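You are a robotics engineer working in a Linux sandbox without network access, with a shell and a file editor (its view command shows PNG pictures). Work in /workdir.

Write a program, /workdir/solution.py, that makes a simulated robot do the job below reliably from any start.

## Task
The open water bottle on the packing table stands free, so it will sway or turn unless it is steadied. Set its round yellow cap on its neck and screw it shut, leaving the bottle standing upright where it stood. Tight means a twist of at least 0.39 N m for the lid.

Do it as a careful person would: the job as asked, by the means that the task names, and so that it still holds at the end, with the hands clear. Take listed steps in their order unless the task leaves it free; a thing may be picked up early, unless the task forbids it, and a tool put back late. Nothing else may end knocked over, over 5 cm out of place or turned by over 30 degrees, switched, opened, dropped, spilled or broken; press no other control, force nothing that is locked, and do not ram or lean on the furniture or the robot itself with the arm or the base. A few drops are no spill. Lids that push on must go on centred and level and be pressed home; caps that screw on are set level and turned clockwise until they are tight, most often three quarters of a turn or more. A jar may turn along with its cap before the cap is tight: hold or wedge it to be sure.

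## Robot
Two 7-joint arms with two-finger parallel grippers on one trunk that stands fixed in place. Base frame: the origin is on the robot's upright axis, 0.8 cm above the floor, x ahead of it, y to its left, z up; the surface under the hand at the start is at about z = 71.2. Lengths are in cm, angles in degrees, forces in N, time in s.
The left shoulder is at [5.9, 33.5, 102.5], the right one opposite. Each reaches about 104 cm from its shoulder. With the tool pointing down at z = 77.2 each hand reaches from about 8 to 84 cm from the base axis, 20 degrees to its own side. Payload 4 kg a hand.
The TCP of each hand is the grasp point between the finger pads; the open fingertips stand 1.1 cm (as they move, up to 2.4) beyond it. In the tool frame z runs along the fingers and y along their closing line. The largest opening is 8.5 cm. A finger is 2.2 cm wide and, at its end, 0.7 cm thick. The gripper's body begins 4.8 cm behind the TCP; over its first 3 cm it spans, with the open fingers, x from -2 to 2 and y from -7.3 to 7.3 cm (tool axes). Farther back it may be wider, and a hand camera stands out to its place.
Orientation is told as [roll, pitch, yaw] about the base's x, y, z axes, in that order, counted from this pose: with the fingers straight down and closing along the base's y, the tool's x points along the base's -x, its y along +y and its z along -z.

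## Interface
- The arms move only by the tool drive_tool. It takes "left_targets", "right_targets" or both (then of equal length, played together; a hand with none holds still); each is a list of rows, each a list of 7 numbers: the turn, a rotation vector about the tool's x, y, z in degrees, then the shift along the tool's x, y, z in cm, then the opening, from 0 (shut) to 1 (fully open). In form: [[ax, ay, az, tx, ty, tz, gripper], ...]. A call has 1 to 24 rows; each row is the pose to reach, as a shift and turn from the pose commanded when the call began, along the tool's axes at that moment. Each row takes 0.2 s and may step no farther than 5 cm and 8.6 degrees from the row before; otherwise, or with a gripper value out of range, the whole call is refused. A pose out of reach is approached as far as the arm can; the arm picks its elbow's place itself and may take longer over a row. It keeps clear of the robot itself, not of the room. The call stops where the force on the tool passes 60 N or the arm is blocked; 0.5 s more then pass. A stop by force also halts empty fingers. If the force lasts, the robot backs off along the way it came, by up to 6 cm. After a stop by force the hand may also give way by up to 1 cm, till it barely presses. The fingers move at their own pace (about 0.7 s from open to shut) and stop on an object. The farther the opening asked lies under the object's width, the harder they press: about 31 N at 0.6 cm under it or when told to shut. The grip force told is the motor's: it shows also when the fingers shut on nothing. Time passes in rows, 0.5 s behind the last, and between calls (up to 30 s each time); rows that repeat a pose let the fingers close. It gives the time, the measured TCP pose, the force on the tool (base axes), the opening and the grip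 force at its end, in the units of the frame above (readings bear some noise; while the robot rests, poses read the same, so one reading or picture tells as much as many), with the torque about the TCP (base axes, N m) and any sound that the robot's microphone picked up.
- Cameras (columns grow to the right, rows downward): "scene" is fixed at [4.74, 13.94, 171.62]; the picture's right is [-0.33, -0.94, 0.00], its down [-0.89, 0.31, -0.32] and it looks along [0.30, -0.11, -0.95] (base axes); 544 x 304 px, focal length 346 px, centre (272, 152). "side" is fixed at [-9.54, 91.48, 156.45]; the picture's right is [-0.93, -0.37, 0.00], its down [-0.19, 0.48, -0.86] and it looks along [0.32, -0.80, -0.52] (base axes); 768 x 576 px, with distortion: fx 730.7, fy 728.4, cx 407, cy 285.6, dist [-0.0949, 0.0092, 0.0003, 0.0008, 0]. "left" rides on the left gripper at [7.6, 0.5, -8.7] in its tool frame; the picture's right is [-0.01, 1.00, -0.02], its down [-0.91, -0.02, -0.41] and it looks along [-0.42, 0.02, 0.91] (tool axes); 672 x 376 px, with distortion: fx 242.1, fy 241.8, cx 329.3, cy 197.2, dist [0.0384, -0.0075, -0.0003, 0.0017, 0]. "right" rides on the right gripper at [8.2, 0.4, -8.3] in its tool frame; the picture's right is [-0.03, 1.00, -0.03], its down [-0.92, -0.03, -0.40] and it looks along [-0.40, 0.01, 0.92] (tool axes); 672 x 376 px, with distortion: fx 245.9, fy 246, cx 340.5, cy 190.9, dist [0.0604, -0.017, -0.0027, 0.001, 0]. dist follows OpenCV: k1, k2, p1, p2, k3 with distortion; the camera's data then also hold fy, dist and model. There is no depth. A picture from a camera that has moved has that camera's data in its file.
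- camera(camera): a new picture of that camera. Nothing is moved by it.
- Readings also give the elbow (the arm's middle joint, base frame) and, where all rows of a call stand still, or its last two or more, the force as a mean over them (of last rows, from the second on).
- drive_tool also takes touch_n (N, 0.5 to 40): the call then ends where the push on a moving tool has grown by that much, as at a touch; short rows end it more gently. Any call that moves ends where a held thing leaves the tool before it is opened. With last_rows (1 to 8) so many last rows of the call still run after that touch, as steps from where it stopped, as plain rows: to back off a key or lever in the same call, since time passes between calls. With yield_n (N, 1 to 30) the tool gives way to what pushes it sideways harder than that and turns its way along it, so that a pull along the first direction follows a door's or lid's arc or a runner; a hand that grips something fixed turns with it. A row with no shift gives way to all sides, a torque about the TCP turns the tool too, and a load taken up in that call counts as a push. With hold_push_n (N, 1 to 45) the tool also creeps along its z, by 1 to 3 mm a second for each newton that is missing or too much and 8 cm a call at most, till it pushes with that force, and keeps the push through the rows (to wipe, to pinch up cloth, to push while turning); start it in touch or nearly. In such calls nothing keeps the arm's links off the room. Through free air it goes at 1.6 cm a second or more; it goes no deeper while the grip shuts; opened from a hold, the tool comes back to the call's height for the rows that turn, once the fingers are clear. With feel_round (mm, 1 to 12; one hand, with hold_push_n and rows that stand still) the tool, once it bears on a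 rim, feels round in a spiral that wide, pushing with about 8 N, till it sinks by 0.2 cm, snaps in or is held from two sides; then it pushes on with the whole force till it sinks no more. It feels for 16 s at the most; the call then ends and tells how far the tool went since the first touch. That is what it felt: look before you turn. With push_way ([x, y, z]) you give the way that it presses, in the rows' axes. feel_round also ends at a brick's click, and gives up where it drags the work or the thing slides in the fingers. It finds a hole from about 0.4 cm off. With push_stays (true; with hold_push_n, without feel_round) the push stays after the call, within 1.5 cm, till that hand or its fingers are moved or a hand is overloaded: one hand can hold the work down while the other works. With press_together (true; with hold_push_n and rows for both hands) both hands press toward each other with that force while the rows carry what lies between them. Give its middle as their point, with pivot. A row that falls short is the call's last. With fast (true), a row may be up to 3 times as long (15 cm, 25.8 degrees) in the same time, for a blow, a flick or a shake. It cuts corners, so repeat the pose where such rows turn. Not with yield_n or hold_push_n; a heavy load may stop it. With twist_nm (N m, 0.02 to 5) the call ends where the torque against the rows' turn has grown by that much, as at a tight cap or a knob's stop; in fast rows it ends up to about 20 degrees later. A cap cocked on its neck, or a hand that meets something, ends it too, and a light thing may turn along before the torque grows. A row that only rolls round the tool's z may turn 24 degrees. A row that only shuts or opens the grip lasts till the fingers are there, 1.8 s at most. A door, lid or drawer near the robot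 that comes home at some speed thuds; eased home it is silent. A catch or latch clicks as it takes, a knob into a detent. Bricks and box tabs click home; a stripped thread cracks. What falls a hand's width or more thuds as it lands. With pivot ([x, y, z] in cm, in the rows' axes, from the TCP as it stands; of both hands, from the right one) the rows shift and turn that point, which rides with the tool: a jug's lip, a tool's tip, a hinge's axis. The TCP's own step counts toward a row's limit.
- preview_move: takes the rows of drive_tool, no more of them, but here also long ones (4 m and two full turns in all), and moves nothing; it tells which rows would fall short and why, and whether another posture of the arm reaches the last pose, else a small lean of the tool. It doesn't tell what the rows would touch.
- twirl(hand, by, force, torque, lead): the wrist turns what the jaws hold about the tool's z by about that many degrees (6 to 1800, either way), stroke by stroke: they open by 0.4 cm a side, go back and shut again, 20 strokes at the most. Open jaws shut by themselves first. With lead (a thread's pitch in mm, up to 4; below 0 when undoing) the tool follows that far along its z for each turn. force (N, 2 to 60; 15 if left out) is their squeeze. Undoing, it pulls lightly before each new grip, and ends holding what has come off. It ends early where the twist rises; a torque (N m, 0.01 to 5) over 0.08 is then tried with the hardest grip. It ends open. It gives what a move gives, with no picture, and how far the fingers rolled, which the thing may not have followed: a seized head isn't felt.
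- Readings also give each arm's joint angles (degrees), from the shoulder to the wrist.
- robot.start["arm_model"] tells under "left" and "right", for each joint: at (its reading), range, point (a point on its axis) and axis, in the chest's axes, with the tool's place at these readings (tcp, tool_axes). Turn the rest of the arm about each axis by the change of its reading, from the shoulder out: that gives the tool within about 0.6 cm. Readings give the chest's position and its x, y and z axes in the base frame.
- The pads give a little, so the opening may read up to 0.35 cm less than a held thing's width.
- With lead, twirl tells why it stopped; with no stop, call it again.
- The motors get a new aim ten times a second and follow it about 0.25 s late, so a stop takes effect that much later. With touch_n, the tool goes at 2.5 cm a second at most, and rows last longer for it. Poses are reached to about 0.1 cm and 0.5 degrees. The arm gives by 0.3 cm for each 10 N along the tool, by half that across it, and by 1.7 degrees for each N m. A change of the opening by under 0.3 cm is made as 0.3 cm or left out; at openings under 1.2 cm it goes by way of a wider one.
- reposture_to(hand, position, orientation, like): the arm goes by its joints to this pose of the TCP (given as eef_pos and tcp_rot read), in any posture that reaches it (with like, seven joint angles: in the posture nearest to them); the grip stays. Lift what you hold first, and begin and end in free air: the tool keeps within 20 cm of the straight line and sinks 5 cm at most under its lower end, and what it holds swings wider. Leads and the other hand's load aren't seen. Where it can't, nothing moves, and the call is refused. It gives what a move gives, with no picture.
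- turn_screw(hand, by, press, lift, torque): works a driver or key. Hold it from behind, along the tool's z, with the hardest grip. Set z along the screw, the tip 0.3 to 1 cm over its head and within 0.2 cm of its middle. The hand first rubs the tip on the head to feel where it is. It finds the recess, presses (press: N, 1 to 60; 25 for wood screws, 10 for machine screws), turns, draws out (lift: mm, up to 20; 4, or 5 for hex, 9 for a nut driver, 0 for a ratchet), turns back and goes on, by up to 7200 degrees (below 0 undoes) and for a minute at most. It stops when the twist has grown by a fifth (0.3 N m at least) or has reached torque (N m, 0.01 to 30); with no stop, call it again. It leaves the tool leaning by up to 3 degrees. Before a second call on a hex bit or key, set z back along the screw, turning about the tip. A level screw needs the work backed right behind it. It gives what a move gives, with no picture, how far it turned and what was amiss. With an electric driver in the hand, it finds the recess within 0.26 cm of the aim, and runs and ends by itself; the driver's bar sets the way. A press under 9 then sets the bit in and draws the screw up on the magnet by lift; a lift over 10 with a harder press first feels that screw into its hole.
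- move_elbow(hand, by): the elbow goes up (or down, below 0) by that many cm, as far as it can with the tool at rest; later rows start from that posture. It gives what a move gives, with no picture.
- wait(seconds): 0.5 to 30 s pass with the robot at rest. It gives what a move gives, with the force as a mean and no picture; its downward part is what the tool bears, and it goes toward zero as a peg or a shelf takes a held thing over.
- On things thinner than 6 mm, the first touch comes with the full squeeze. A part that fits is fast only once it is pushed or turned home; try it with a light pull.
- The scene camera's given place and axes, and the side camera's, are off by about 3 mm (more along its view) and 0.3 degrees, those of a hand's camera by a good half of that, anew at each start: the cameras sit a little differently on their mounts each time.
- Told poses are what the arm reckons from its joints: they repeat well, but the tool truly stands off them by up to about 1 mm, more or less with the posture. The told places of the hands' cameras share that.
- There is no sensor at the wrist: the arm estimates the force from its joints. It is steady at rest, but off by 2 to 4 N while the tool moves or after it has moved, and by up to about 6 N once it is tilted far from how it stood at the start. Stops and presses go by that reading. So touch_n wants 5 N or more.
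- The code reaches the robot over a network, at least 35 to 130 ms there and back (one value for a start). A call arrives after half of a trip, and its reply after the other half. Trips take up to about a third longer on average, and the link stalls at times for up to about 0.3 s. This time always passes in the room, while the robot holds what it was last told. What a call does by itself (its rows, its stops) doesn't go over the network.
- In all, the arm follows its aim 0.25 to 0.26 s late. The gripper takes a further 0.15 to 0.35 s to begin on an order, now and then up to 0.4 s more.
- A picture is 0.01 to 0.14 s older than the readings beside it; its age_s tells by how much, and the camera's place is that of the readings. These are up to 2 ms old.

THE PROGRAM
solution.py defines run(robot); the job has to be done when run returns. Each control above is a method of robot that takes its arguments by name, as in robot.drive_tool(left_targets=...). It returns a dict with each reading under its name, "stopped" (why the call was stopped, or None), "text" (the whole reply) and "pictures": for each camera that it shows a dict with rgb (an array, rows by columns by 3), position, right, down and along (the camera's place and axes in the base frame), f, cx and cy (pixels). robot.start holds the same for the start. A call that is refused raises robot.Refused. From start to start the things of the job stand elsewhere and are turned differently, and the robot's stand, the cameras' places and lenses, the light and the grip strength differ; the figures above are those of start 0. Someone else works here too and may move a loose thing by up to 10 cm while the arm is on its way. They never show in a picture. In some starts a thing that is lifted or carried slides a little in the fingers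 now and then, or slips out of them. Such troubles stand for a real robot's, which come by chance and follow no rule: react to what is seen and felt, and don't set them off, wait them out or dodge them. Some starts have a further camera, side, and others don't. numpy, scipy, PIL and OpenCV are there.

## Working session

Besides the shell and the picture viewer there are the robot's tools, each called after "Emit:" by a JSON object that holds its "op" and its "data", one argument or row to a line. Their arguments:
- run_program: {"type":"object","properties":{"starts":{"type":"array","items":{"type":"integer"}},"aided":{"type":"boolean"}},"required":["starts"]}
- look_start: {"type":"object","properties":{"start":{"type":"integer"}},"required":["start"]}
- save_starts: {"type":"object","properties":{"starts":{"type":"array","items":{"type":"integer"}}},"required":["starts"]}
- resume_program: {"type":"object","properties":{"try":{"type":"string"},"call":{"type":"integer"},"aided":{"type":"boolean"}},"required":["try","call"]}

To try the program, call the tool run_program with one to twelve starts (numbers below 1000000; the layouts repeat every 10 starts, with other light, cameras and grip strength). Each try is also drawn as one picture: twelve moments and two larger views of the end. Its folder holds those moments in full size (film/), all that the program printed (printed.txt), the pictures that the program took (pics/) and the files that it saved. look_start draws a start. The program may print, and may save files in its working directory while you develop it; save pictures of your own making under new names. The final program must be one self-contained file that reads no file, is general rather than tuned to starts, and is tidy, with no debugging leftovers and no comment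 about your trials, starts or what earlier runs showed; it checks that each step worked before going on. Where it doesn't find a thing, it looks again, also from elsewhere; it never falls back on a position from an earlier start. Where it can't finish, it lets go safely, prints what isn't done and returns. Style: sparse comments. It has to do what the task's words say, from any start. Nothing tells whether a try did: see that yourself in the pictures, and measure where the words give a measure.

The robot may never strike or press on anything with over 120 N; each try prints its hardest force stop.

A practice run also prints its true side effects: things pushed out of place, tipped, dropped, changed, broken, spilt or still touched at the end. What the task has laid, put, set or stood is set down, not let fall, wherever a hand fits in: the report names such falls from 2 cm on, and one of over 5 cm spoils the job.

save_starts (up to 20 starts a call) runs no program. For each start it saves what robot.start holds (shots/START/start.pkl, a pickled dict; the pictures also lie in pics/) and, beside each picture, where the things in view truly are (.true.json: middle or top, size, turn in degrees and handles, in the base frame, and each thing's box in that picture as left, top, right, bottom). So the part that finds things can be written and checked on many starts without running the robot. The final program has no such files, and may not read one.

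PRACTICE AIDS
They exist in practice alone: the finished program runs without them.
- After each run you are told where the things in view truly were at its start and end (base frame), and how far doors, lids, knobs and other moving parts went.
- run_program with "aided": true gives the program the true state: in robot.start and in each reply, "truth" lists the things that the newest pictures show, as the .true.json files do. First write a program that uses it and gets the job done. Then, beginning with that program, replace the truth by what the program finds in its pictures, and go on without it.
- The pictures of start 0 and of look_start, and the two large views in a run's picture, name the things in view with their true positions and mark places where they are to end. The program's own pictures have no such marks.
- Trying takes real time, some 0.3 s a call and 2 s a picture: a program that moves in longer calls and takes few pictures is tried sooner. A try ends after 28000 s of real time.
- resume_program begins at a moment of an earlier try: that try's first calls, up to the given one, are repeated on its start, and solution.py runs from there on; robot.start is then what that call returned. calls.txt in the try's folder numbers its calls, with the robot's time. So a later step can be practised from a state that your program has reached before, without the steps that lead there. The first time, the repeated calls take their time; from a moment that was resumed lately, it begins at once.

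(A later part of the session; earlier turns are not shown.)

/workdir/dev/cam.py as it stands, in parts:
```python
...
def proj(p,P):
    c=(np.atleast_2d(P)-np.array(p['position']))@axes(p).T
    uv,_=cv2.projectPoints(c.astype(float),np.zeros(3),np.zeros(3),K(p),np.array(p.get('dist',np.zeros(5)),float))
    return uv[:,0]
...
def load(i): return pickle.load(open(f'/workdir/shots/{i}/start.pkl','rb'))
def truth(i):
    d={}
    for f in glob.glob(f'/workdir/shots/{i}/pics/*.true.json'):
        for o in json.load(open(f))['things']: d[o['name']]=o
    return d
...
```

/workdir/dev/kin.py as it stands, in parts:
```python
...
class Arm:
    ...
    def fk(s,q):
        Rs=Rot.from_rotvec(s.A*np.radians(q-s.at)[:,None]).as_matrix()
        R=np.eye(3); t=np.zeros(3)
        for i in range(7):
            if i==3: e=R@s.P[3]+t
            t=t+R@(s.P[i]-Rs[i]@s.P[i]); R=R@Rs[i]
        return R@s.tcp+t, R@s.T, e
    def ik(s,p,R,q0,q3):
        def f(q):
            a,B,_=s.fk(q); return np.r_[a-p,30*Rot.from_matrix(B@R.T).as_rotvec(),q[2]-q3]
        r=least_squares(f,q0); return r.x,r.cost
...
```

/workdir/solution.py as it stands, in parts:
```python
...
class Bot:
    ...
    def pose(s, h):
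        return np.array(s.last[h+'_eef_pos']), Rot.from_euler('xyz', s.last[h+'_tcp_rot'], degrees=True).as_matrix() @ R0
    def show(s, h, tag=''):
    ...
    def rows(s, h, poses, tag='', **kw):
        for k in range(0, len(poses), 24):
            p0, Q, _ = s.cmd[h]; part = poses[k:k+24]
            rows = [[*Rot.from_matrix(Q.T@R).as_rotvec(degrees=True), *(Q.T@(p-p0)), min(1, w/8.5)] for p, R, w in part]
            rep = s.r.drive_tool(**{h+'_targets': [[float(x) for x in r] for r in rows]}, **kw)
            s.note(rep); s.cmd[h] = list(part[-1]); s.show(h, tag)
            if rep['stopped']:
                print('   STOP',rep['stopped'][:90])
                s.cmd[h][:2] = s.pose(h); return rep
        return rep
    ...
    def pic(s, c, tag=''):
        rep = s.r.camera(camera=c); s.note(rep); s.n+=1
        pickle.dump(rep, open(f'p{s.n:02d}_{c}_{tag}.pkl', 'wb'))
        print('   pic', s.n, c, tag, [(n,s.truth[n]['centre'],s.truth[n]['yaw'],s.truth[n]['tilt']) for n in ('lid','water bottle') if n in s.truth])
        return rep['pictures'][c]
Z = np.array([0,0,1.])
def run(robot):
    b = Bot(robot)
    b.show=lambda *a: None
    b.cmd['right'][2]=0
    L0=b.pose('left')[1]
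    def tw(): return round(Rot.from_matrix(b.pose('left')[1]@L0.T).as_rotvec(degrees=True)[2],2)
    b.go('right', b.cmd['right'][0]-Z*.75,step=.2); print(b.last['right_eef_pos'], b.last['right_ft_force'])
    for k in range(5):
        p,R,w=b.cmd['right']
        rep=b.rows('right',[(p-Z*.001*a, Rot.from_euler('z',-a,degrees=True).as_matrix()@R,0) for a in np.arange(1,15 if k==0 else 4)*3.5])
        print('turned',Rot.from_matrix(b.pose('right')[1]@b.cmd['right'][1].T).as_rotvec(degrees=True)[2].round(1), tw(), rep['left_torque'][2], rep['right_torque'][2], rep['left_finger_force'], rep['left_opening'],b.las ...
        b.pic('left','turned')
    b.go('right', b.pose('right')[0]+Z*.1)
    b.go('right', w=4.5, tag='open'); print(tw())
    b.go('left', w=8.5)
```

View /workdir/dev/s.png

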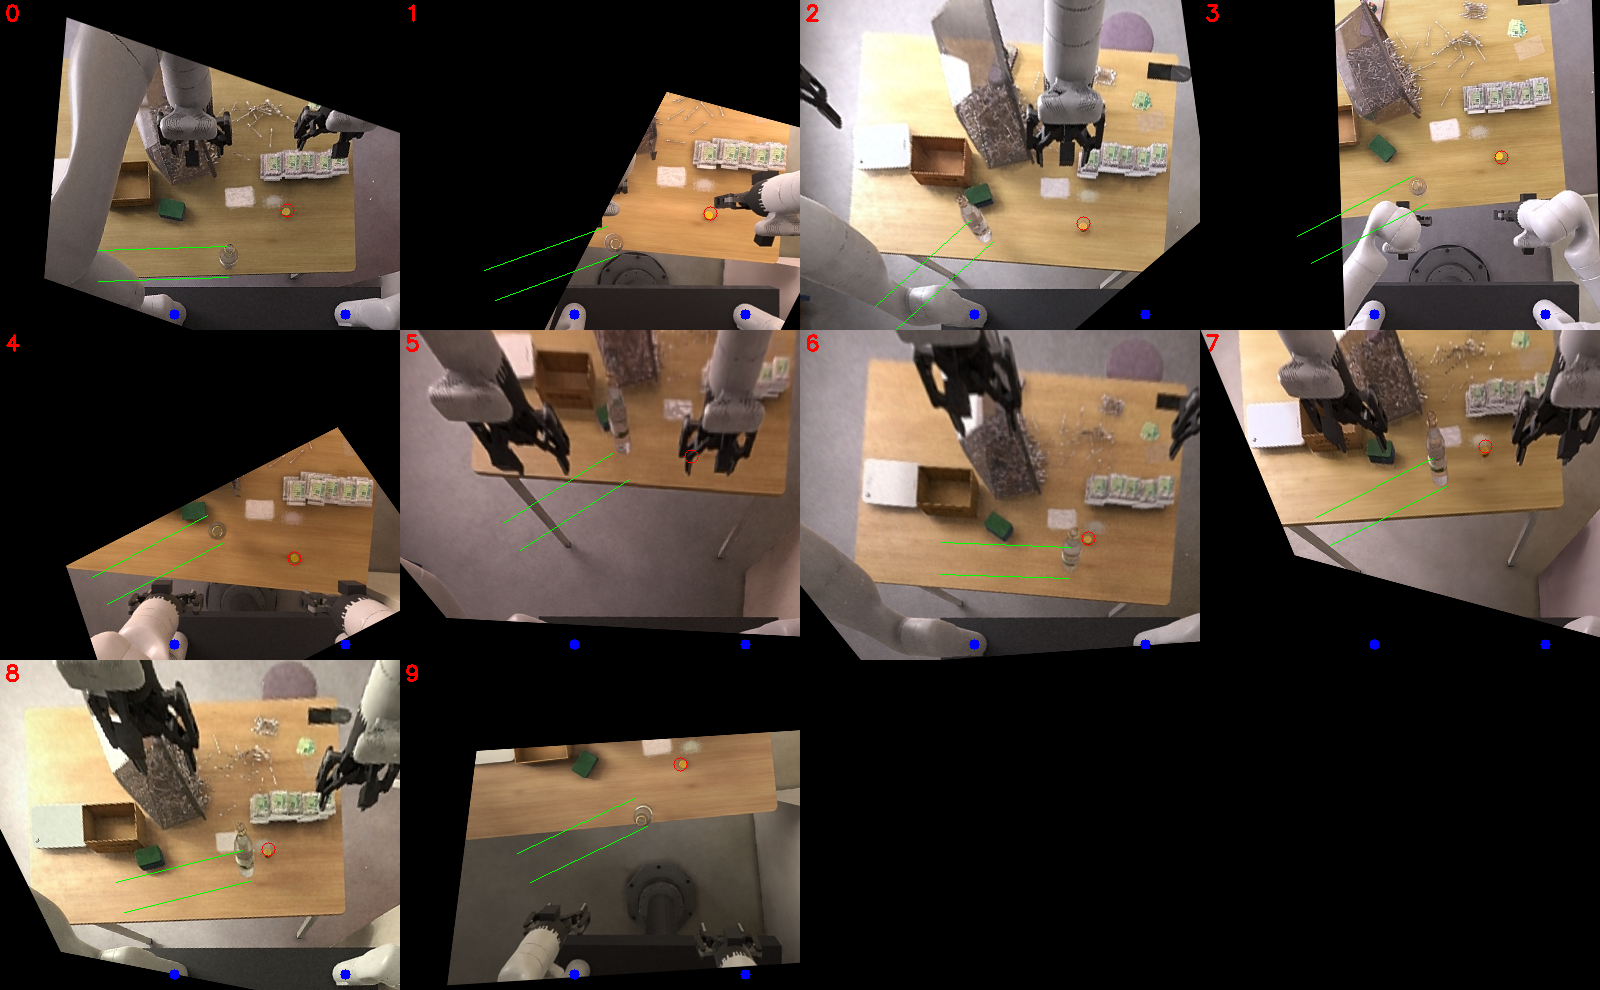

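```bash
cd /workdir && python - <<'EOF'
import sys; sys.path.insert(0,'dev')
from kin import *
st=pickle.load(open('shots/0/start.pkl','rb')); A=Arm(st,'left')
for P,h,t in (((32,50,108),-58,80),((52,46,108),-88,80)):
    q,c=A.ik(np.array(P,float),att(h,t),np.array([-68,32,0,113,128,-102,-27.]),0); print(np.round(q),c,A.fk(q)[2])
    if h==-58: q1=q
q0=np.array(st['left_joint angles'])
for s in np.linspace(0,1,9): print(np.round(A.fk(q0+(q1-q0)*s)[0]))
EOF
cat > dev/rig.py <<'EOF'
import numpy as np, cv2, pickle
from scipy.spatial.transform import Rotation as Rot
R0 = np.diag([-1., 1, -1]); Z=np.array([0,0,1.])
def att(h, lean): return Rot.from_euler('yz', [lean, h-180], degrees=True).as_matrix() @ R0
def u(h): return np.array([np.cos(np.radians(h)),np.sin(np.radians(h)),0])
def az(v): return np.degrees(np.arctan2(v[1],v[0]))
SL=np.array([6,33.3,102.5]); SR=np.array([6,-33.3,102.5])
class Bot:
    def __init__(s, robot):
        s.r = robot; s.last = {}; s.truth = {}; s.n=0; s.w={'left':8.5,'right':8.5}
        s.note(robot.start)
    def note(s, rep):
        s.last = {**s.last, **rep}
        t = rep.get('truth') or []
        if isinstance(t, dict): t = t['things']
        for o in t: s.truth[o['name']] = o
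    def pose(s, h):
        return np.array(s.last[h+'_eef_pos']), Rot.from_euler('xyz', s.last[h+'_tcp_rot'], degrees=True).as_matrix() @ R0
    def show(s, h, tag='',err=0):
        l = s.last
        print(f"{tag} t={l['time']} {h[0]} {np.round(l[h+'_eef_pos']).astype(int).tolist()} e={err:.2f} o={l[h+'_opening']} g={l[h+'_finger_force']} q={np.round(l[h+'_joint angles']).astype(int).tolist()} {l['stopped'] or ''}",file=open('log.txt','a'))
    def rows(s, h, poses, w=None, tag='', **kw):
        if w is not None: s.w[h]=w
        for k in range(0, len(poses), 24):
            p0, Q = s.pose(h); part = poses[k:k+24]
            rows = [[*Rot.from_matrix(Q.T@R).as_rotvec(degrees=True), *(Q.T@(p-p0)), min(1, s.w[h]/8.5)] for p, R in part]
            rep = s.r.drive_tool(**{h+'_targets': [[float(x) for x in r] for r in rows]}, **kw)
            s.note(rep); s.show(h, tag, np.linalg.norm(s.pose(h)[0]-part[-1][0]))
            if rep['stopped']: return rep
        return rep
    def go(s, h, p=None, R=None, w=None, step=3., hold=0, tag='', **kw):
        p0, Q = s.pose(h)
        p = p0 if p is None else np.array(p, float); R = Q if R is None else R
        rv = Rot.from_matrix(R@Q.T).as_rotvec()
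        n = max(1, int(np.ceil(max(np.linalg.norm(p-p0)/step, np.degrees(np.linalg.norm(rv))/7.5))))
        poses = [(p0+(p-p0)*i/n, Rot.from_rotvec(rv*i/n).as_matrix()@Q) for i in range(1, n+1)]
        return s.rows(h, poses+poses[-1:]*hold, w, tag, **kw)
    def repost(s,h,p,R,like):
        s.note(s.r.reposture_to(hand=h,position=[float(x) for x in p],orientation=Rot.from_matrix(R@R0).as_euler('xyz',degrees=True).tolist(),like=like)); s.show(h,'repost')
    def pic(s, c, tag=''):
        rep = s.r.camera(camera=c); s.note(rep); s.n+=1
        pickle.dump(rep, open(f'p{s.n:02d}_{c}_{tag}.pkl', 'wb'))
        return rep['pictures'][c]
EOF
cat > dev/e4.py <<'EOF'
def run(robot):
    b = Bot(robot)
    try:
        b.repost('left',(32,50,108),att(-58,80),[-72,35,0,108,135,-100,-25]); print(b.last['text'][:300])
    except robot.Refused as e: print('refused',e)
    print(open('log.txt').read() if b.last['time'] else '')
EOF
cat dev/rig.py dev/e4.py > solution.py
```

```text
[ -77.   34.    0.  106.  133. -109.  -29.] 1.1175321402906787e-26 [ 10.71907458  56.13716298 137.3422707 ]
[ -44.   54.   -0.   61.  121. -121.  -51.] 3.5917887343416767e-23 [ 30.16453272  57.19610186 127.04026099]
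[ 42.  20. 115.]
[ 57.  33. 114.]
[ 67.  47. 116.]
[ 72.  58. 119.]
[ 73.  63. 119.]
[ 69.  64. 115.]
[ 60.  61. 109.]
[ 47.  55. 105.]
[ 32.  50. 108.]
```

Emit:
{"op": "run_program", "data": {
  "starts": [0,22,12],
  "aided": true
}}

```text
start 0: the program ran to its end; ended at 15 s after 1 calls; force stops 0; side effects: none; picture: runs/026_start0/film.png
truly, at the start (base frame, cm): water bottle middle [26.2, 12.2, 81.9], turned 163.0 degrees; storage box rear latch middle [55.5, 18.6, 85.2], turned to 92.0 degrees (shut 0.0, open 120.0); cotton swab pack middle [60.7, -11.6, 77.5], turned 90.0 degrees; lid middle [45.8, -10.4, 71.9], turned 139.0 degrees; cotton swab pack middle [61.4, -4.7, 75.7], turned 90.0 degrees; cotton swab pack middle [62.8, -11.1, 75.7], turned 91.0 degrees; cotton swab pack middle [62.1, -17.5, 75.7], turned 93.0 degrees; cotton swab pack middle [61.8, -4.4, 73.9], turned 90.0 degrees; cotton swab pack middle [63.4, -10.6, 73.9], turned 92.0 degrees; cotton swab pack middle [62.0, -23.6, 75.7], turned 93.0 degrees; cotton swab pack middle [63.4, -16.8, 73.9], turned 93.0 degrees; cotton swab pack middle [62.3, -28.9, 77.5], turned 93.0 degrees; spare zip bag middle [51.8, 7.5, 71.5]; spare zip bag middle [51.7, 7.3, 71.3]; spare zip bag middle [52.0, 8.1, 71.6]; cotton swab pack middle [63.6, -3.3, 72.1], turned 91.0 degrees
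truly, at the end (base frame, cm): water bottle middle [26.2, 12.2, 81.9], turned 163.0 degrees; cotton swab pack middle [60.7, -11.6, 77.5], turned 90.0 degrees; storage box rear latch middle [55.5, 18.6, 85.2], turned to 92.0 degrees (shut 0.0, open 120.0); lid middle [45.8, -10.4, 71.9], turned 139.0 degrees; cotton swab pack middle [61.4, -4.7, 75.7], turned 90.0 degrees; cotton swab pack middle [62.8, -11.1, 75.7], turned 91.0 degrees; sponge middle [46.3, 34.1, 72.8]; cotton swab pack middle [62.1, -17.5, 75.7], turned 93.0 degrees; card packing tray middle [55.3, 51.7, 74.2], turned 93.0 degrees; cotton swab pack middle [61.8, -4.4, 73.9], turned 90.0 degrees; cotton swab pack middle [63.4, -10.6, 73.9], turned 92.0 degrees; cotton swab pack middle [62.0, -23.6, 75.7], turned 93.0 degrees; cotton swab pack middle [63.4, -16.8, 73.9], turned 93.0 degrees; cotton swab pack middle [62.3, -28.9, 77.5], turned 93.0 degrees; spare zip bag middle [51.8, 7.5, 71.5]; spare zip bag middle [51.7, 7.3, 71.3]
truly, parts that move: storage box rear latch turns from 0 (shut) to 120 (open) degrees: 92 at the start, 92 to 92 on the way, 92 at the end
time: 15.0
left_eef_pos: [32.03, 49.94, 107.99]
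left_tcp_rot: [1.2, 80.1, 123.4]
left_ft_force: [-1.4, 1.5, -4.6]
left_torque: [-0.76, -0.35, 0.12]
left_opening: 8.52
left_finger_force: 0.0
left_joint angles: [-76.8, 34.1, 0.6, 105.7, 132.7, -108.8, -28.8]
left_elbow: [10.9, 56.11, 137.3]
right_eef_
repost t=15.0 l [32, 50, 108] e=0.00 o=8.52 g=0.0 q=[-77, 34, 1, 106, 133, -109, -29]

start 22: the program ran to its end; ended at 12 s after 1 calls; force stops 0; side effects: none; picture: runs/026_start22/film.png
truly, at the start (base frame, cm): water bottle middle [38.2, 30.0, 82.7], turned -159.0 degrees; storage box rear latch middle [61.4, 12.2, 86.0], turned to 92.0 degrees (shut 0.0, open 120.0); lid middle [40.9, -9.2, 72.7], turned 51.0 degrees; spare zip bag middle [56.5, 1.4, 72.2]; spare zip bag middle [56.9, 2.2, 72.4]; spare zip bag middle [56.6, 1.6, 72.3]; spare zip bag middle [57.0, 1.9, 72.3]; spare zip bag middle [56.8, 2.3, 72.2]; spare zip bag middle [57.1, 1.8, 72.1]; cotton swab pack middle [63.0, -11.3, 76.6], turned 85.0 degrees; card packing tray middle [64.7, 45.1, 75.1], turned 87.0 degrees; sponge middle [52.3, 31.5, 73.7]; cotton swab pack middle [63.4, -11.1, 74.8], turned 85.0 degrees; cotton swab pack middle [63.4, -18.3, 78.4], turned 84.0 degrees
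truly, at the end (base frame, cm): water bottle middle [38.2, 30.0, 82.7], turned -159.0 degrees; storage box rear latch middle [61.4, 12.2, 86.0], turned to 92.0 degrees (shut 0.0, open 120.0); lid middle [40.9, -9.2, 72.7], turned 51.0 degrees; spare zip bag middle [56.5, 1.4, 72.2]; spare zip bag middle [56.9, 2.2, 72.4]; spare zip bag middle [56.6, 1.6, 72.3]; spare zip bag middle [57.0, 1.9, 72.3]; spare zip bag middle [56.8, 2.3, 72.2]; spare zip bag middle [57.1, 1.8, 72.1]; cotton swab pack middle [63.0, -11.3, 76.6], turned 85.0 degrees; cotton swab pack middle [63.4, -11.1, 74.8], turned 85.0 degrees; cotton swab pack middle [63.4, -18.3, 78.4], turned 84.0 degrees; sponge middle [52.3, 31.5, 73.7]
truly, parts that move: storage box rear latch turns from 0 (shut) to 120 (open) degrees: 92 at the start, 92 to 92 on the way, 92 at the end
time: 12.1
left_eef_pos: [31.96, 50.0, 107.99]
left_tcp_rot: [1.2, 80.2, 123.2]
left_ft_force: [0.1, -0.7, 0.4]
left_torque: [0.35, -0.09, 0.2]
left_opening: 8.52
left_finger_force: 0.1
left_joint angles: [-76.1, 34.2, 1.7, 105.6, 132.6, -109.4, -28.3]
left_elbow: [11.19, 56.11, 137.3]
right_eef_pos
repost t=12.1 l [32, 50, 108] e=0.00 o=8.52 g=0.1 q=[-76, 34, 2, 106, 133, -109, -28]

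start 12: the program ran to its end; ended at 14 s after 1 calls; force stops 0; side effects: none; picture: runs/026_start12/film.png
truly, at the start (base frame, cm): water bottle middle [38.2, 30.0, 83.3], turned -159.0 degrees; storage box rear latch middle [61.4, 12.2, 86.6], turned to 92.0 degrees (shut 0.0, open 120.0); lid middle [40.9, -9.2, 73.3], turned 51.0 degrees; spare zip bag middle [56.5, 1.4, 72.8]; spare zip bag middle [56.9, 2.2, 73.0]; spare zip bag middle [56.6, 1.6, 72.9]; spare zip bag middle [56.8, 2.3, 72.7]; spare zip bag middle [57.0, 1.9, 72.8]; spare zip bag middle [57.1, 1.8, 72.6]; cotton swab pack middle [63.0, -11.3, 77.1], turned 85.0 degrees; cotton swab pack middle [63.4, -11.1, 75.3], turned 85.0 degrees; cotton swab pack middle [63.4, -18.3, 78.9], turned 84.0 degrees; cotton swab middle [69.4, 12.8, 75.6], turned 99.0 degrees; cotton swab pack middle [65.3, -10.2, 73.5], turned 85.0 degrees; sponge middle [52.3, 31.5, 74.2]; cotton swab middle [69.5, 17.2, 77.4], turned 151.0 degrees
truly, at the end (base frame, cm): water bottle middle [38.2, 30.0, 83.3], turned -159.0 degrees; storage box rear latch middle [61.4, 12.2, 86.6], turned to 92.0 degrees (shut 0.0, open 120.0); lid middle [40.9, -9.2, 73.3], turned 51.0 degrees; spare zip bag middle [56.5, 1.4, 72.8]; spare zip bag middle [56.9, 2.2, 73.0]; spare zip bag middle [56.6, 1.6, 72.9]; spare zip bag middle [56.8, 2.3, 72.7]; spare zip bag middle [57.0, 1.9, 72.8]; spare zip bag middle [57.1, 1.8, 72.6]; cotton swab pack middle [63.0, -11.3, 77.1], turned 85.0 degrees; cotton swab pack middle [63.4, -11.1, 75.3], turned 85.0 degrees; cotton swab pack middle [63.4, -18.3, 78.9], turned 84.0 degrees; sponge middle [52.3, 31.5, 74.2]; cotton swab middle [69.4, 12.8, 75.6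], turned 99.0 degrees; cotton swab pack middle [65.3, -10.2, 73.5], turned 85.0 degrees; cotton swab middle [69.5, 17.2, 77.4], turned 151.0 degrees
truly, parts that move: storage box rear latch turns from 0 (shut) to 120 (open) degrees: 92 at the start, 92 to 92 on the way, 92 at the end
time: 13.6
left_eef_pos: [31.98, 49.96, 108.0]
left_tcp_rot: [0.1, 80.0, 122.1]
left_ft_force: [-4.4, -1.5, -2.7]
left_torque: [-0.13, -0.58, 0.58]
left_opening: 8.51
left_finger_force: 0.1
left_joint angles: [-75.3, 34.0, 2.7, 105.6, 132.5, -109.7, -27.8]
left_elbow: [11.5, 55.9, 137.41]
right_eef_
repost t=13.6 l [32, 50, 108] e=0.00 o=8.51 g=0.1 q=[-75, 34, 3, 106, 132, -110, -28]
```

```bash
cd /workdir && cat > dev/zoom.py <<'EOF'
import sys; sys.path.insert(0,'/workdir/dev')
from cam import *
def getp(f):
    r=pickle.load(open(f,'rb')); p=list(r['pictures'].values())[0]
    t=r.get('truth') or []
    if isinstance(t,dict): t=t['things']
    return p,{o['name']:o for o in t}
def yel(rgb):
    a=rgb.astype(np.float32); return np.log(((a[...,0]+a[...,1])/2+12)/(a[...,2]+12))
def crop(p,c,half=2.8,N=250):
    uv=proj(p,c)[0]; r=half*p['f']/((c-np.array(p['position']))@np.array(p['along'])); s=N/2/r
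    M=np.array([[s,0,N/2-s*uv[0]],[0,s,N/2-s*uv[1]]])
    a=cv2.warpAffine(p['rgb'][:,:,::-1].copy(),M,(N,N),flags=cv2.INTER_CUBIC)
    y=cv2.warpAffine(yel(p['rgb']),M,(N,N),flags=cv2.INTER_LINEAR)
    return a,cv2.cvtColor(np.clip(y*130,0,255).astype(np.uint8),cv2.COLOR_GRAY2BGR),M
if __name__=='__main__':
    rows=[]
    for pat in ('p11*','p06*'):
        ims=[]
        for s in (5,0,12):
            p,T=getp(glob.glob(f'runs/011_start{s}/{pat}')[0]); b=T['water bottle']
            c=np.array([*b['centre'][:2],b['foot_top_z'][0]+19.5]); a,y,_=crop(p,c); ims+=[a,y]
        rows.append(np.hstack(ims))
    ims=[]
    for s in (5,0,12):
        p,T=getp(glob.glob(f'runs/011_start{s}/p09*')[0]); a,y,_=crop(p,np.array(T['lid']['centre'])); ims+=[a,y]
    rows.append(np.hstack(ims))
    cv2.imwrite('dev/s.png',np.vstack(rows))
EOF
python dev/zoom.py
```

```text
(no output)
```

View /workdir/dev/s.png

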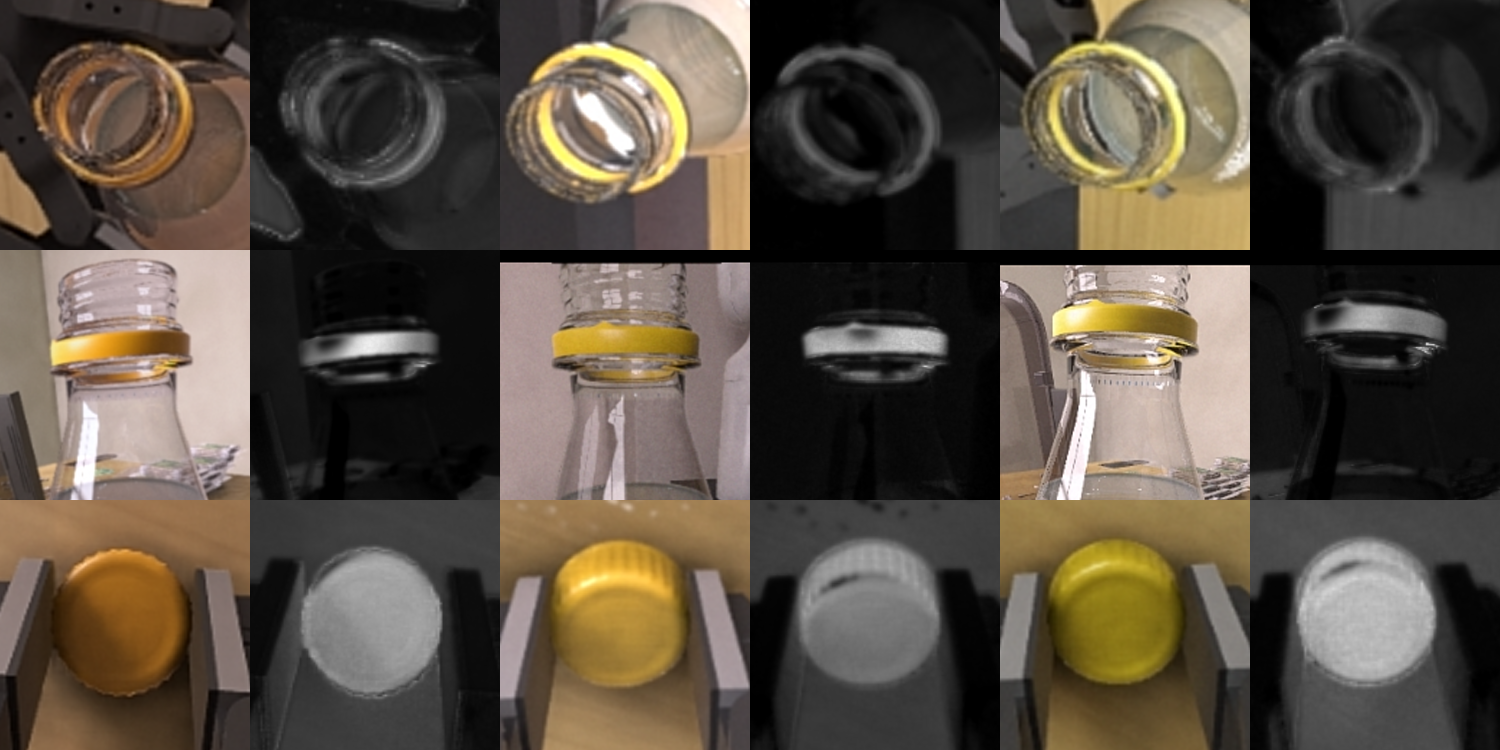

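```bash
cd /workdir && cat > dev/e4.py <<'EOF'
def tcp(c,h,t):
    R=att(h,t); tr=np.radians(t)
    return c+Z*(-.65+.18+1.1*np.sin(tr))+u(h)*min(.5,np.tan(tr))-R[:,2]*2.32, R
def span(p,R): return np.linalg.norm(p-31*R[:,2]-SR)
def inreach(p,R):
    v=p-31*R[:,2]-SR; over=np.hypot(*v[:2])-np.sqrt(72**2-v[2]**2)
    return p-max(0,over)*u(az(v)),R
BODY=np.array([(0,y,z,r) for y in(-1,1) for y,z,r in((y*3.6,.5,1.5),(y*4.6,-3,2),(y*4.6,-6.5,2.2))]+[(0,0,-z,4.7) for z in(11,16,21,26,31)]+[(8,0,-9,3.2),(5.5,2.5,-17,3),(5.5,-2.5,-17,3)])
def room(p,R,B,zt,phi):
    P=p+BODY[:,:3]@R.T; ax=np.c_[np.tile(B[:2],(len(P),1)),np.minimum(P[:,2],zt+19)]
    d=np.linalg.norm(P-ax,axis=1)-3.2-BODY[:,3]
    L=np.array([*B[:2],zt+11.5])+(BODY[:,:3]*[1,1.15,1])@att(phi,90).T
    e=np.linalg.norm(P[:,None]-L,axis=2)-BODY[:,3]-BODY[:,3:4]
    return min(d.min(),e.min())
def run(robot):
    b = Bot(robot); L=lambda *a: print(*a,file=open('log.txt','a'))
    bot=lambda: np.array(b.truth['water bottle']['centre']); cap=lambda: np.array(b.truth['lid']['centre'])
    zt = b.truth['water bottle']['foot_top_z'][0]
    b.go('right',[46,-20,110],att(100,0)); b.go('right',[50,-20,110],att(35,35))
    b.repost('left',(32,50,108),att(-58,80),[-77,34,0,106,133,-109,-29]); b.pic('left','s1')
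    b.go('left',(50,40,108),att(-72,80)); b.pic('left','s2')
    b.pic('right','s'); b.pic('scene','s')
    B=bot(); G = np.array([B[0],B[1],zt+11.5]); phi=az(B-SL)-42; d=u(phi)
    b.go('left', G-d*20+Z*20, att(phi,80)); b.pic('left','high')
    b.go('left', G-d*16,att(phi,90))
    b.note(robot.move_elbow(hand='left',by=20)); b.show('left','elbow'); b.pic('left','pre')
    for back in (10,5):
        G[:2]=bot()[:2]; b.go('left', G-d*back,att(phi,90)); b.pic('left','pre')
    G[:2]=bot()[:2]; b.go('left', G,att(phi,90), step=1)
    b.go('left', w=7); b.go('left', w=5.3, tag='grip'); b.pic('left','grip')
    print('grip',b.last['left_opening'],b.last['left_finger_force'],end=' ')
    B=bot(); C = cap(); hc=az(C-SR); hb=az(B-SR); N=np.array([B[0],B[1],zt+21.35])
    best=[]
    for t in range(0,60,2):
        if span(*tcp(N+Z*2,hb+35,t))>71.8: continue
        for dh in range(-70,71,10):
            if span(*tcp(C+Z*2.5,hc+dh,t))>71.8: continue
            r=min(room(*tcp(C+Z*z,hc+dh,t),B,zt,phi) for z in (0,4,8,12))
            best.append((min(r,4)-abs(dh)*.01-t*.03,t,dh,r))
    _,t,dh,r=max(best); hc+=dh; print('lean',t,dh,round(r,1),end=' ')
    b.go('right',*inreach(*tcp(C+Z*25,hc,t)),w=5.5); b.pic('right','high')
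    C=cap(); b.go('right',*inreach(*tcp(C+Z*10,hc,t))); b.pic('right','near')
    C=cap(); b.go('right',*tcp(C+Z*2.5,hc,t)); b.pic('right','near2')
    C=cap(); b.go('right',*tcp(C+Z*1,hc,t)); b.go('right',*tcp(C-Z*1.5,hc,t),step=.2,touch_n=6,tag='touch')
    p=b.pose('right')[0]; print('touch',np.round(p-tcp(C,hc,t)[0],2),end=' ')
    b.go('right',p+Z*.5); b.pic('right','open'); C[2]+=(b.pose('right')[0]-tcp(C,hc,t)[0])[2]
    b.go('right', w=0, tag='grip'); b.pic('right','grip')
    b.go('right',*tcp(C+Z*2,hc,t),step=1); b.go('right',*inreach(*tcp(C+Z*23,hc,t))); b.pic('right','lift')
    N[:2]=bot()[:2]; h=hb+35
    for s in (6,-6): b.go('right',*inreach(*tcp(N+Z*2-u(h)*4.5+u(h-90)*s,h,t))); b.pic('right','aside')
    b.go('right',*tcp(N+Z*2,h,t)); b.go('right',*tcp(N+Z*1.2,h,t)); b.pic('right','over'); b.pic('left','over')
    b.go('right',*tcp(N-Z*1,h,t),step=.15,touch_n=6,tag='seat'); b.pic('right','on')
    dz=(b.pose('right')[0]-tcp(N,h,t)[0])[2]; print('rise',round(N[2]+dz-C[2],2)); N[2]+=dz
    for k in range(6):
        rep=b.rows('right',[tcp(N-Z*a*.001,h-a,t) for a in np.linspace(0,70,19)[1:]],tag='turn',twist_nm=.5)
        b.show('left','   hold'); L(b.last['right_torque'],b.last['left_torque'],b.last['right_ft_force'])
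        if rep['stopped']: print(k,rep['stopped'][:40])
        if rep['stopped'] and 'left the tool' not in rep['stopped']: break
        N[2]-=.07; a0=h-az(b.pose('right')[1][:,0]); a0=(a0+180)%360-180
        b.go('right',w=4.5)
        if k==0: b.pic('right','open1')
        b.rows('right',[tcp(N,h-a,t) for a in np.linspace(a0,0,11)[1:]])
        b.go('right',w=0)
    print('end',b.last['left_opening'],b.last['left_finger_force'],b.last['right_torque'][2])
    b.go('right',w=5); p,R=b.pose('right')
    b.go('right',*inreach(p-R[:,2]*3,R)); b.pic('right','end')
    b.go('left', w=8.5); b.go('left', G-d*7); b.pic('left','end')
EOF
cat dev/rig.py dev/e4.py > solution.py
```

```text
(no output)
```

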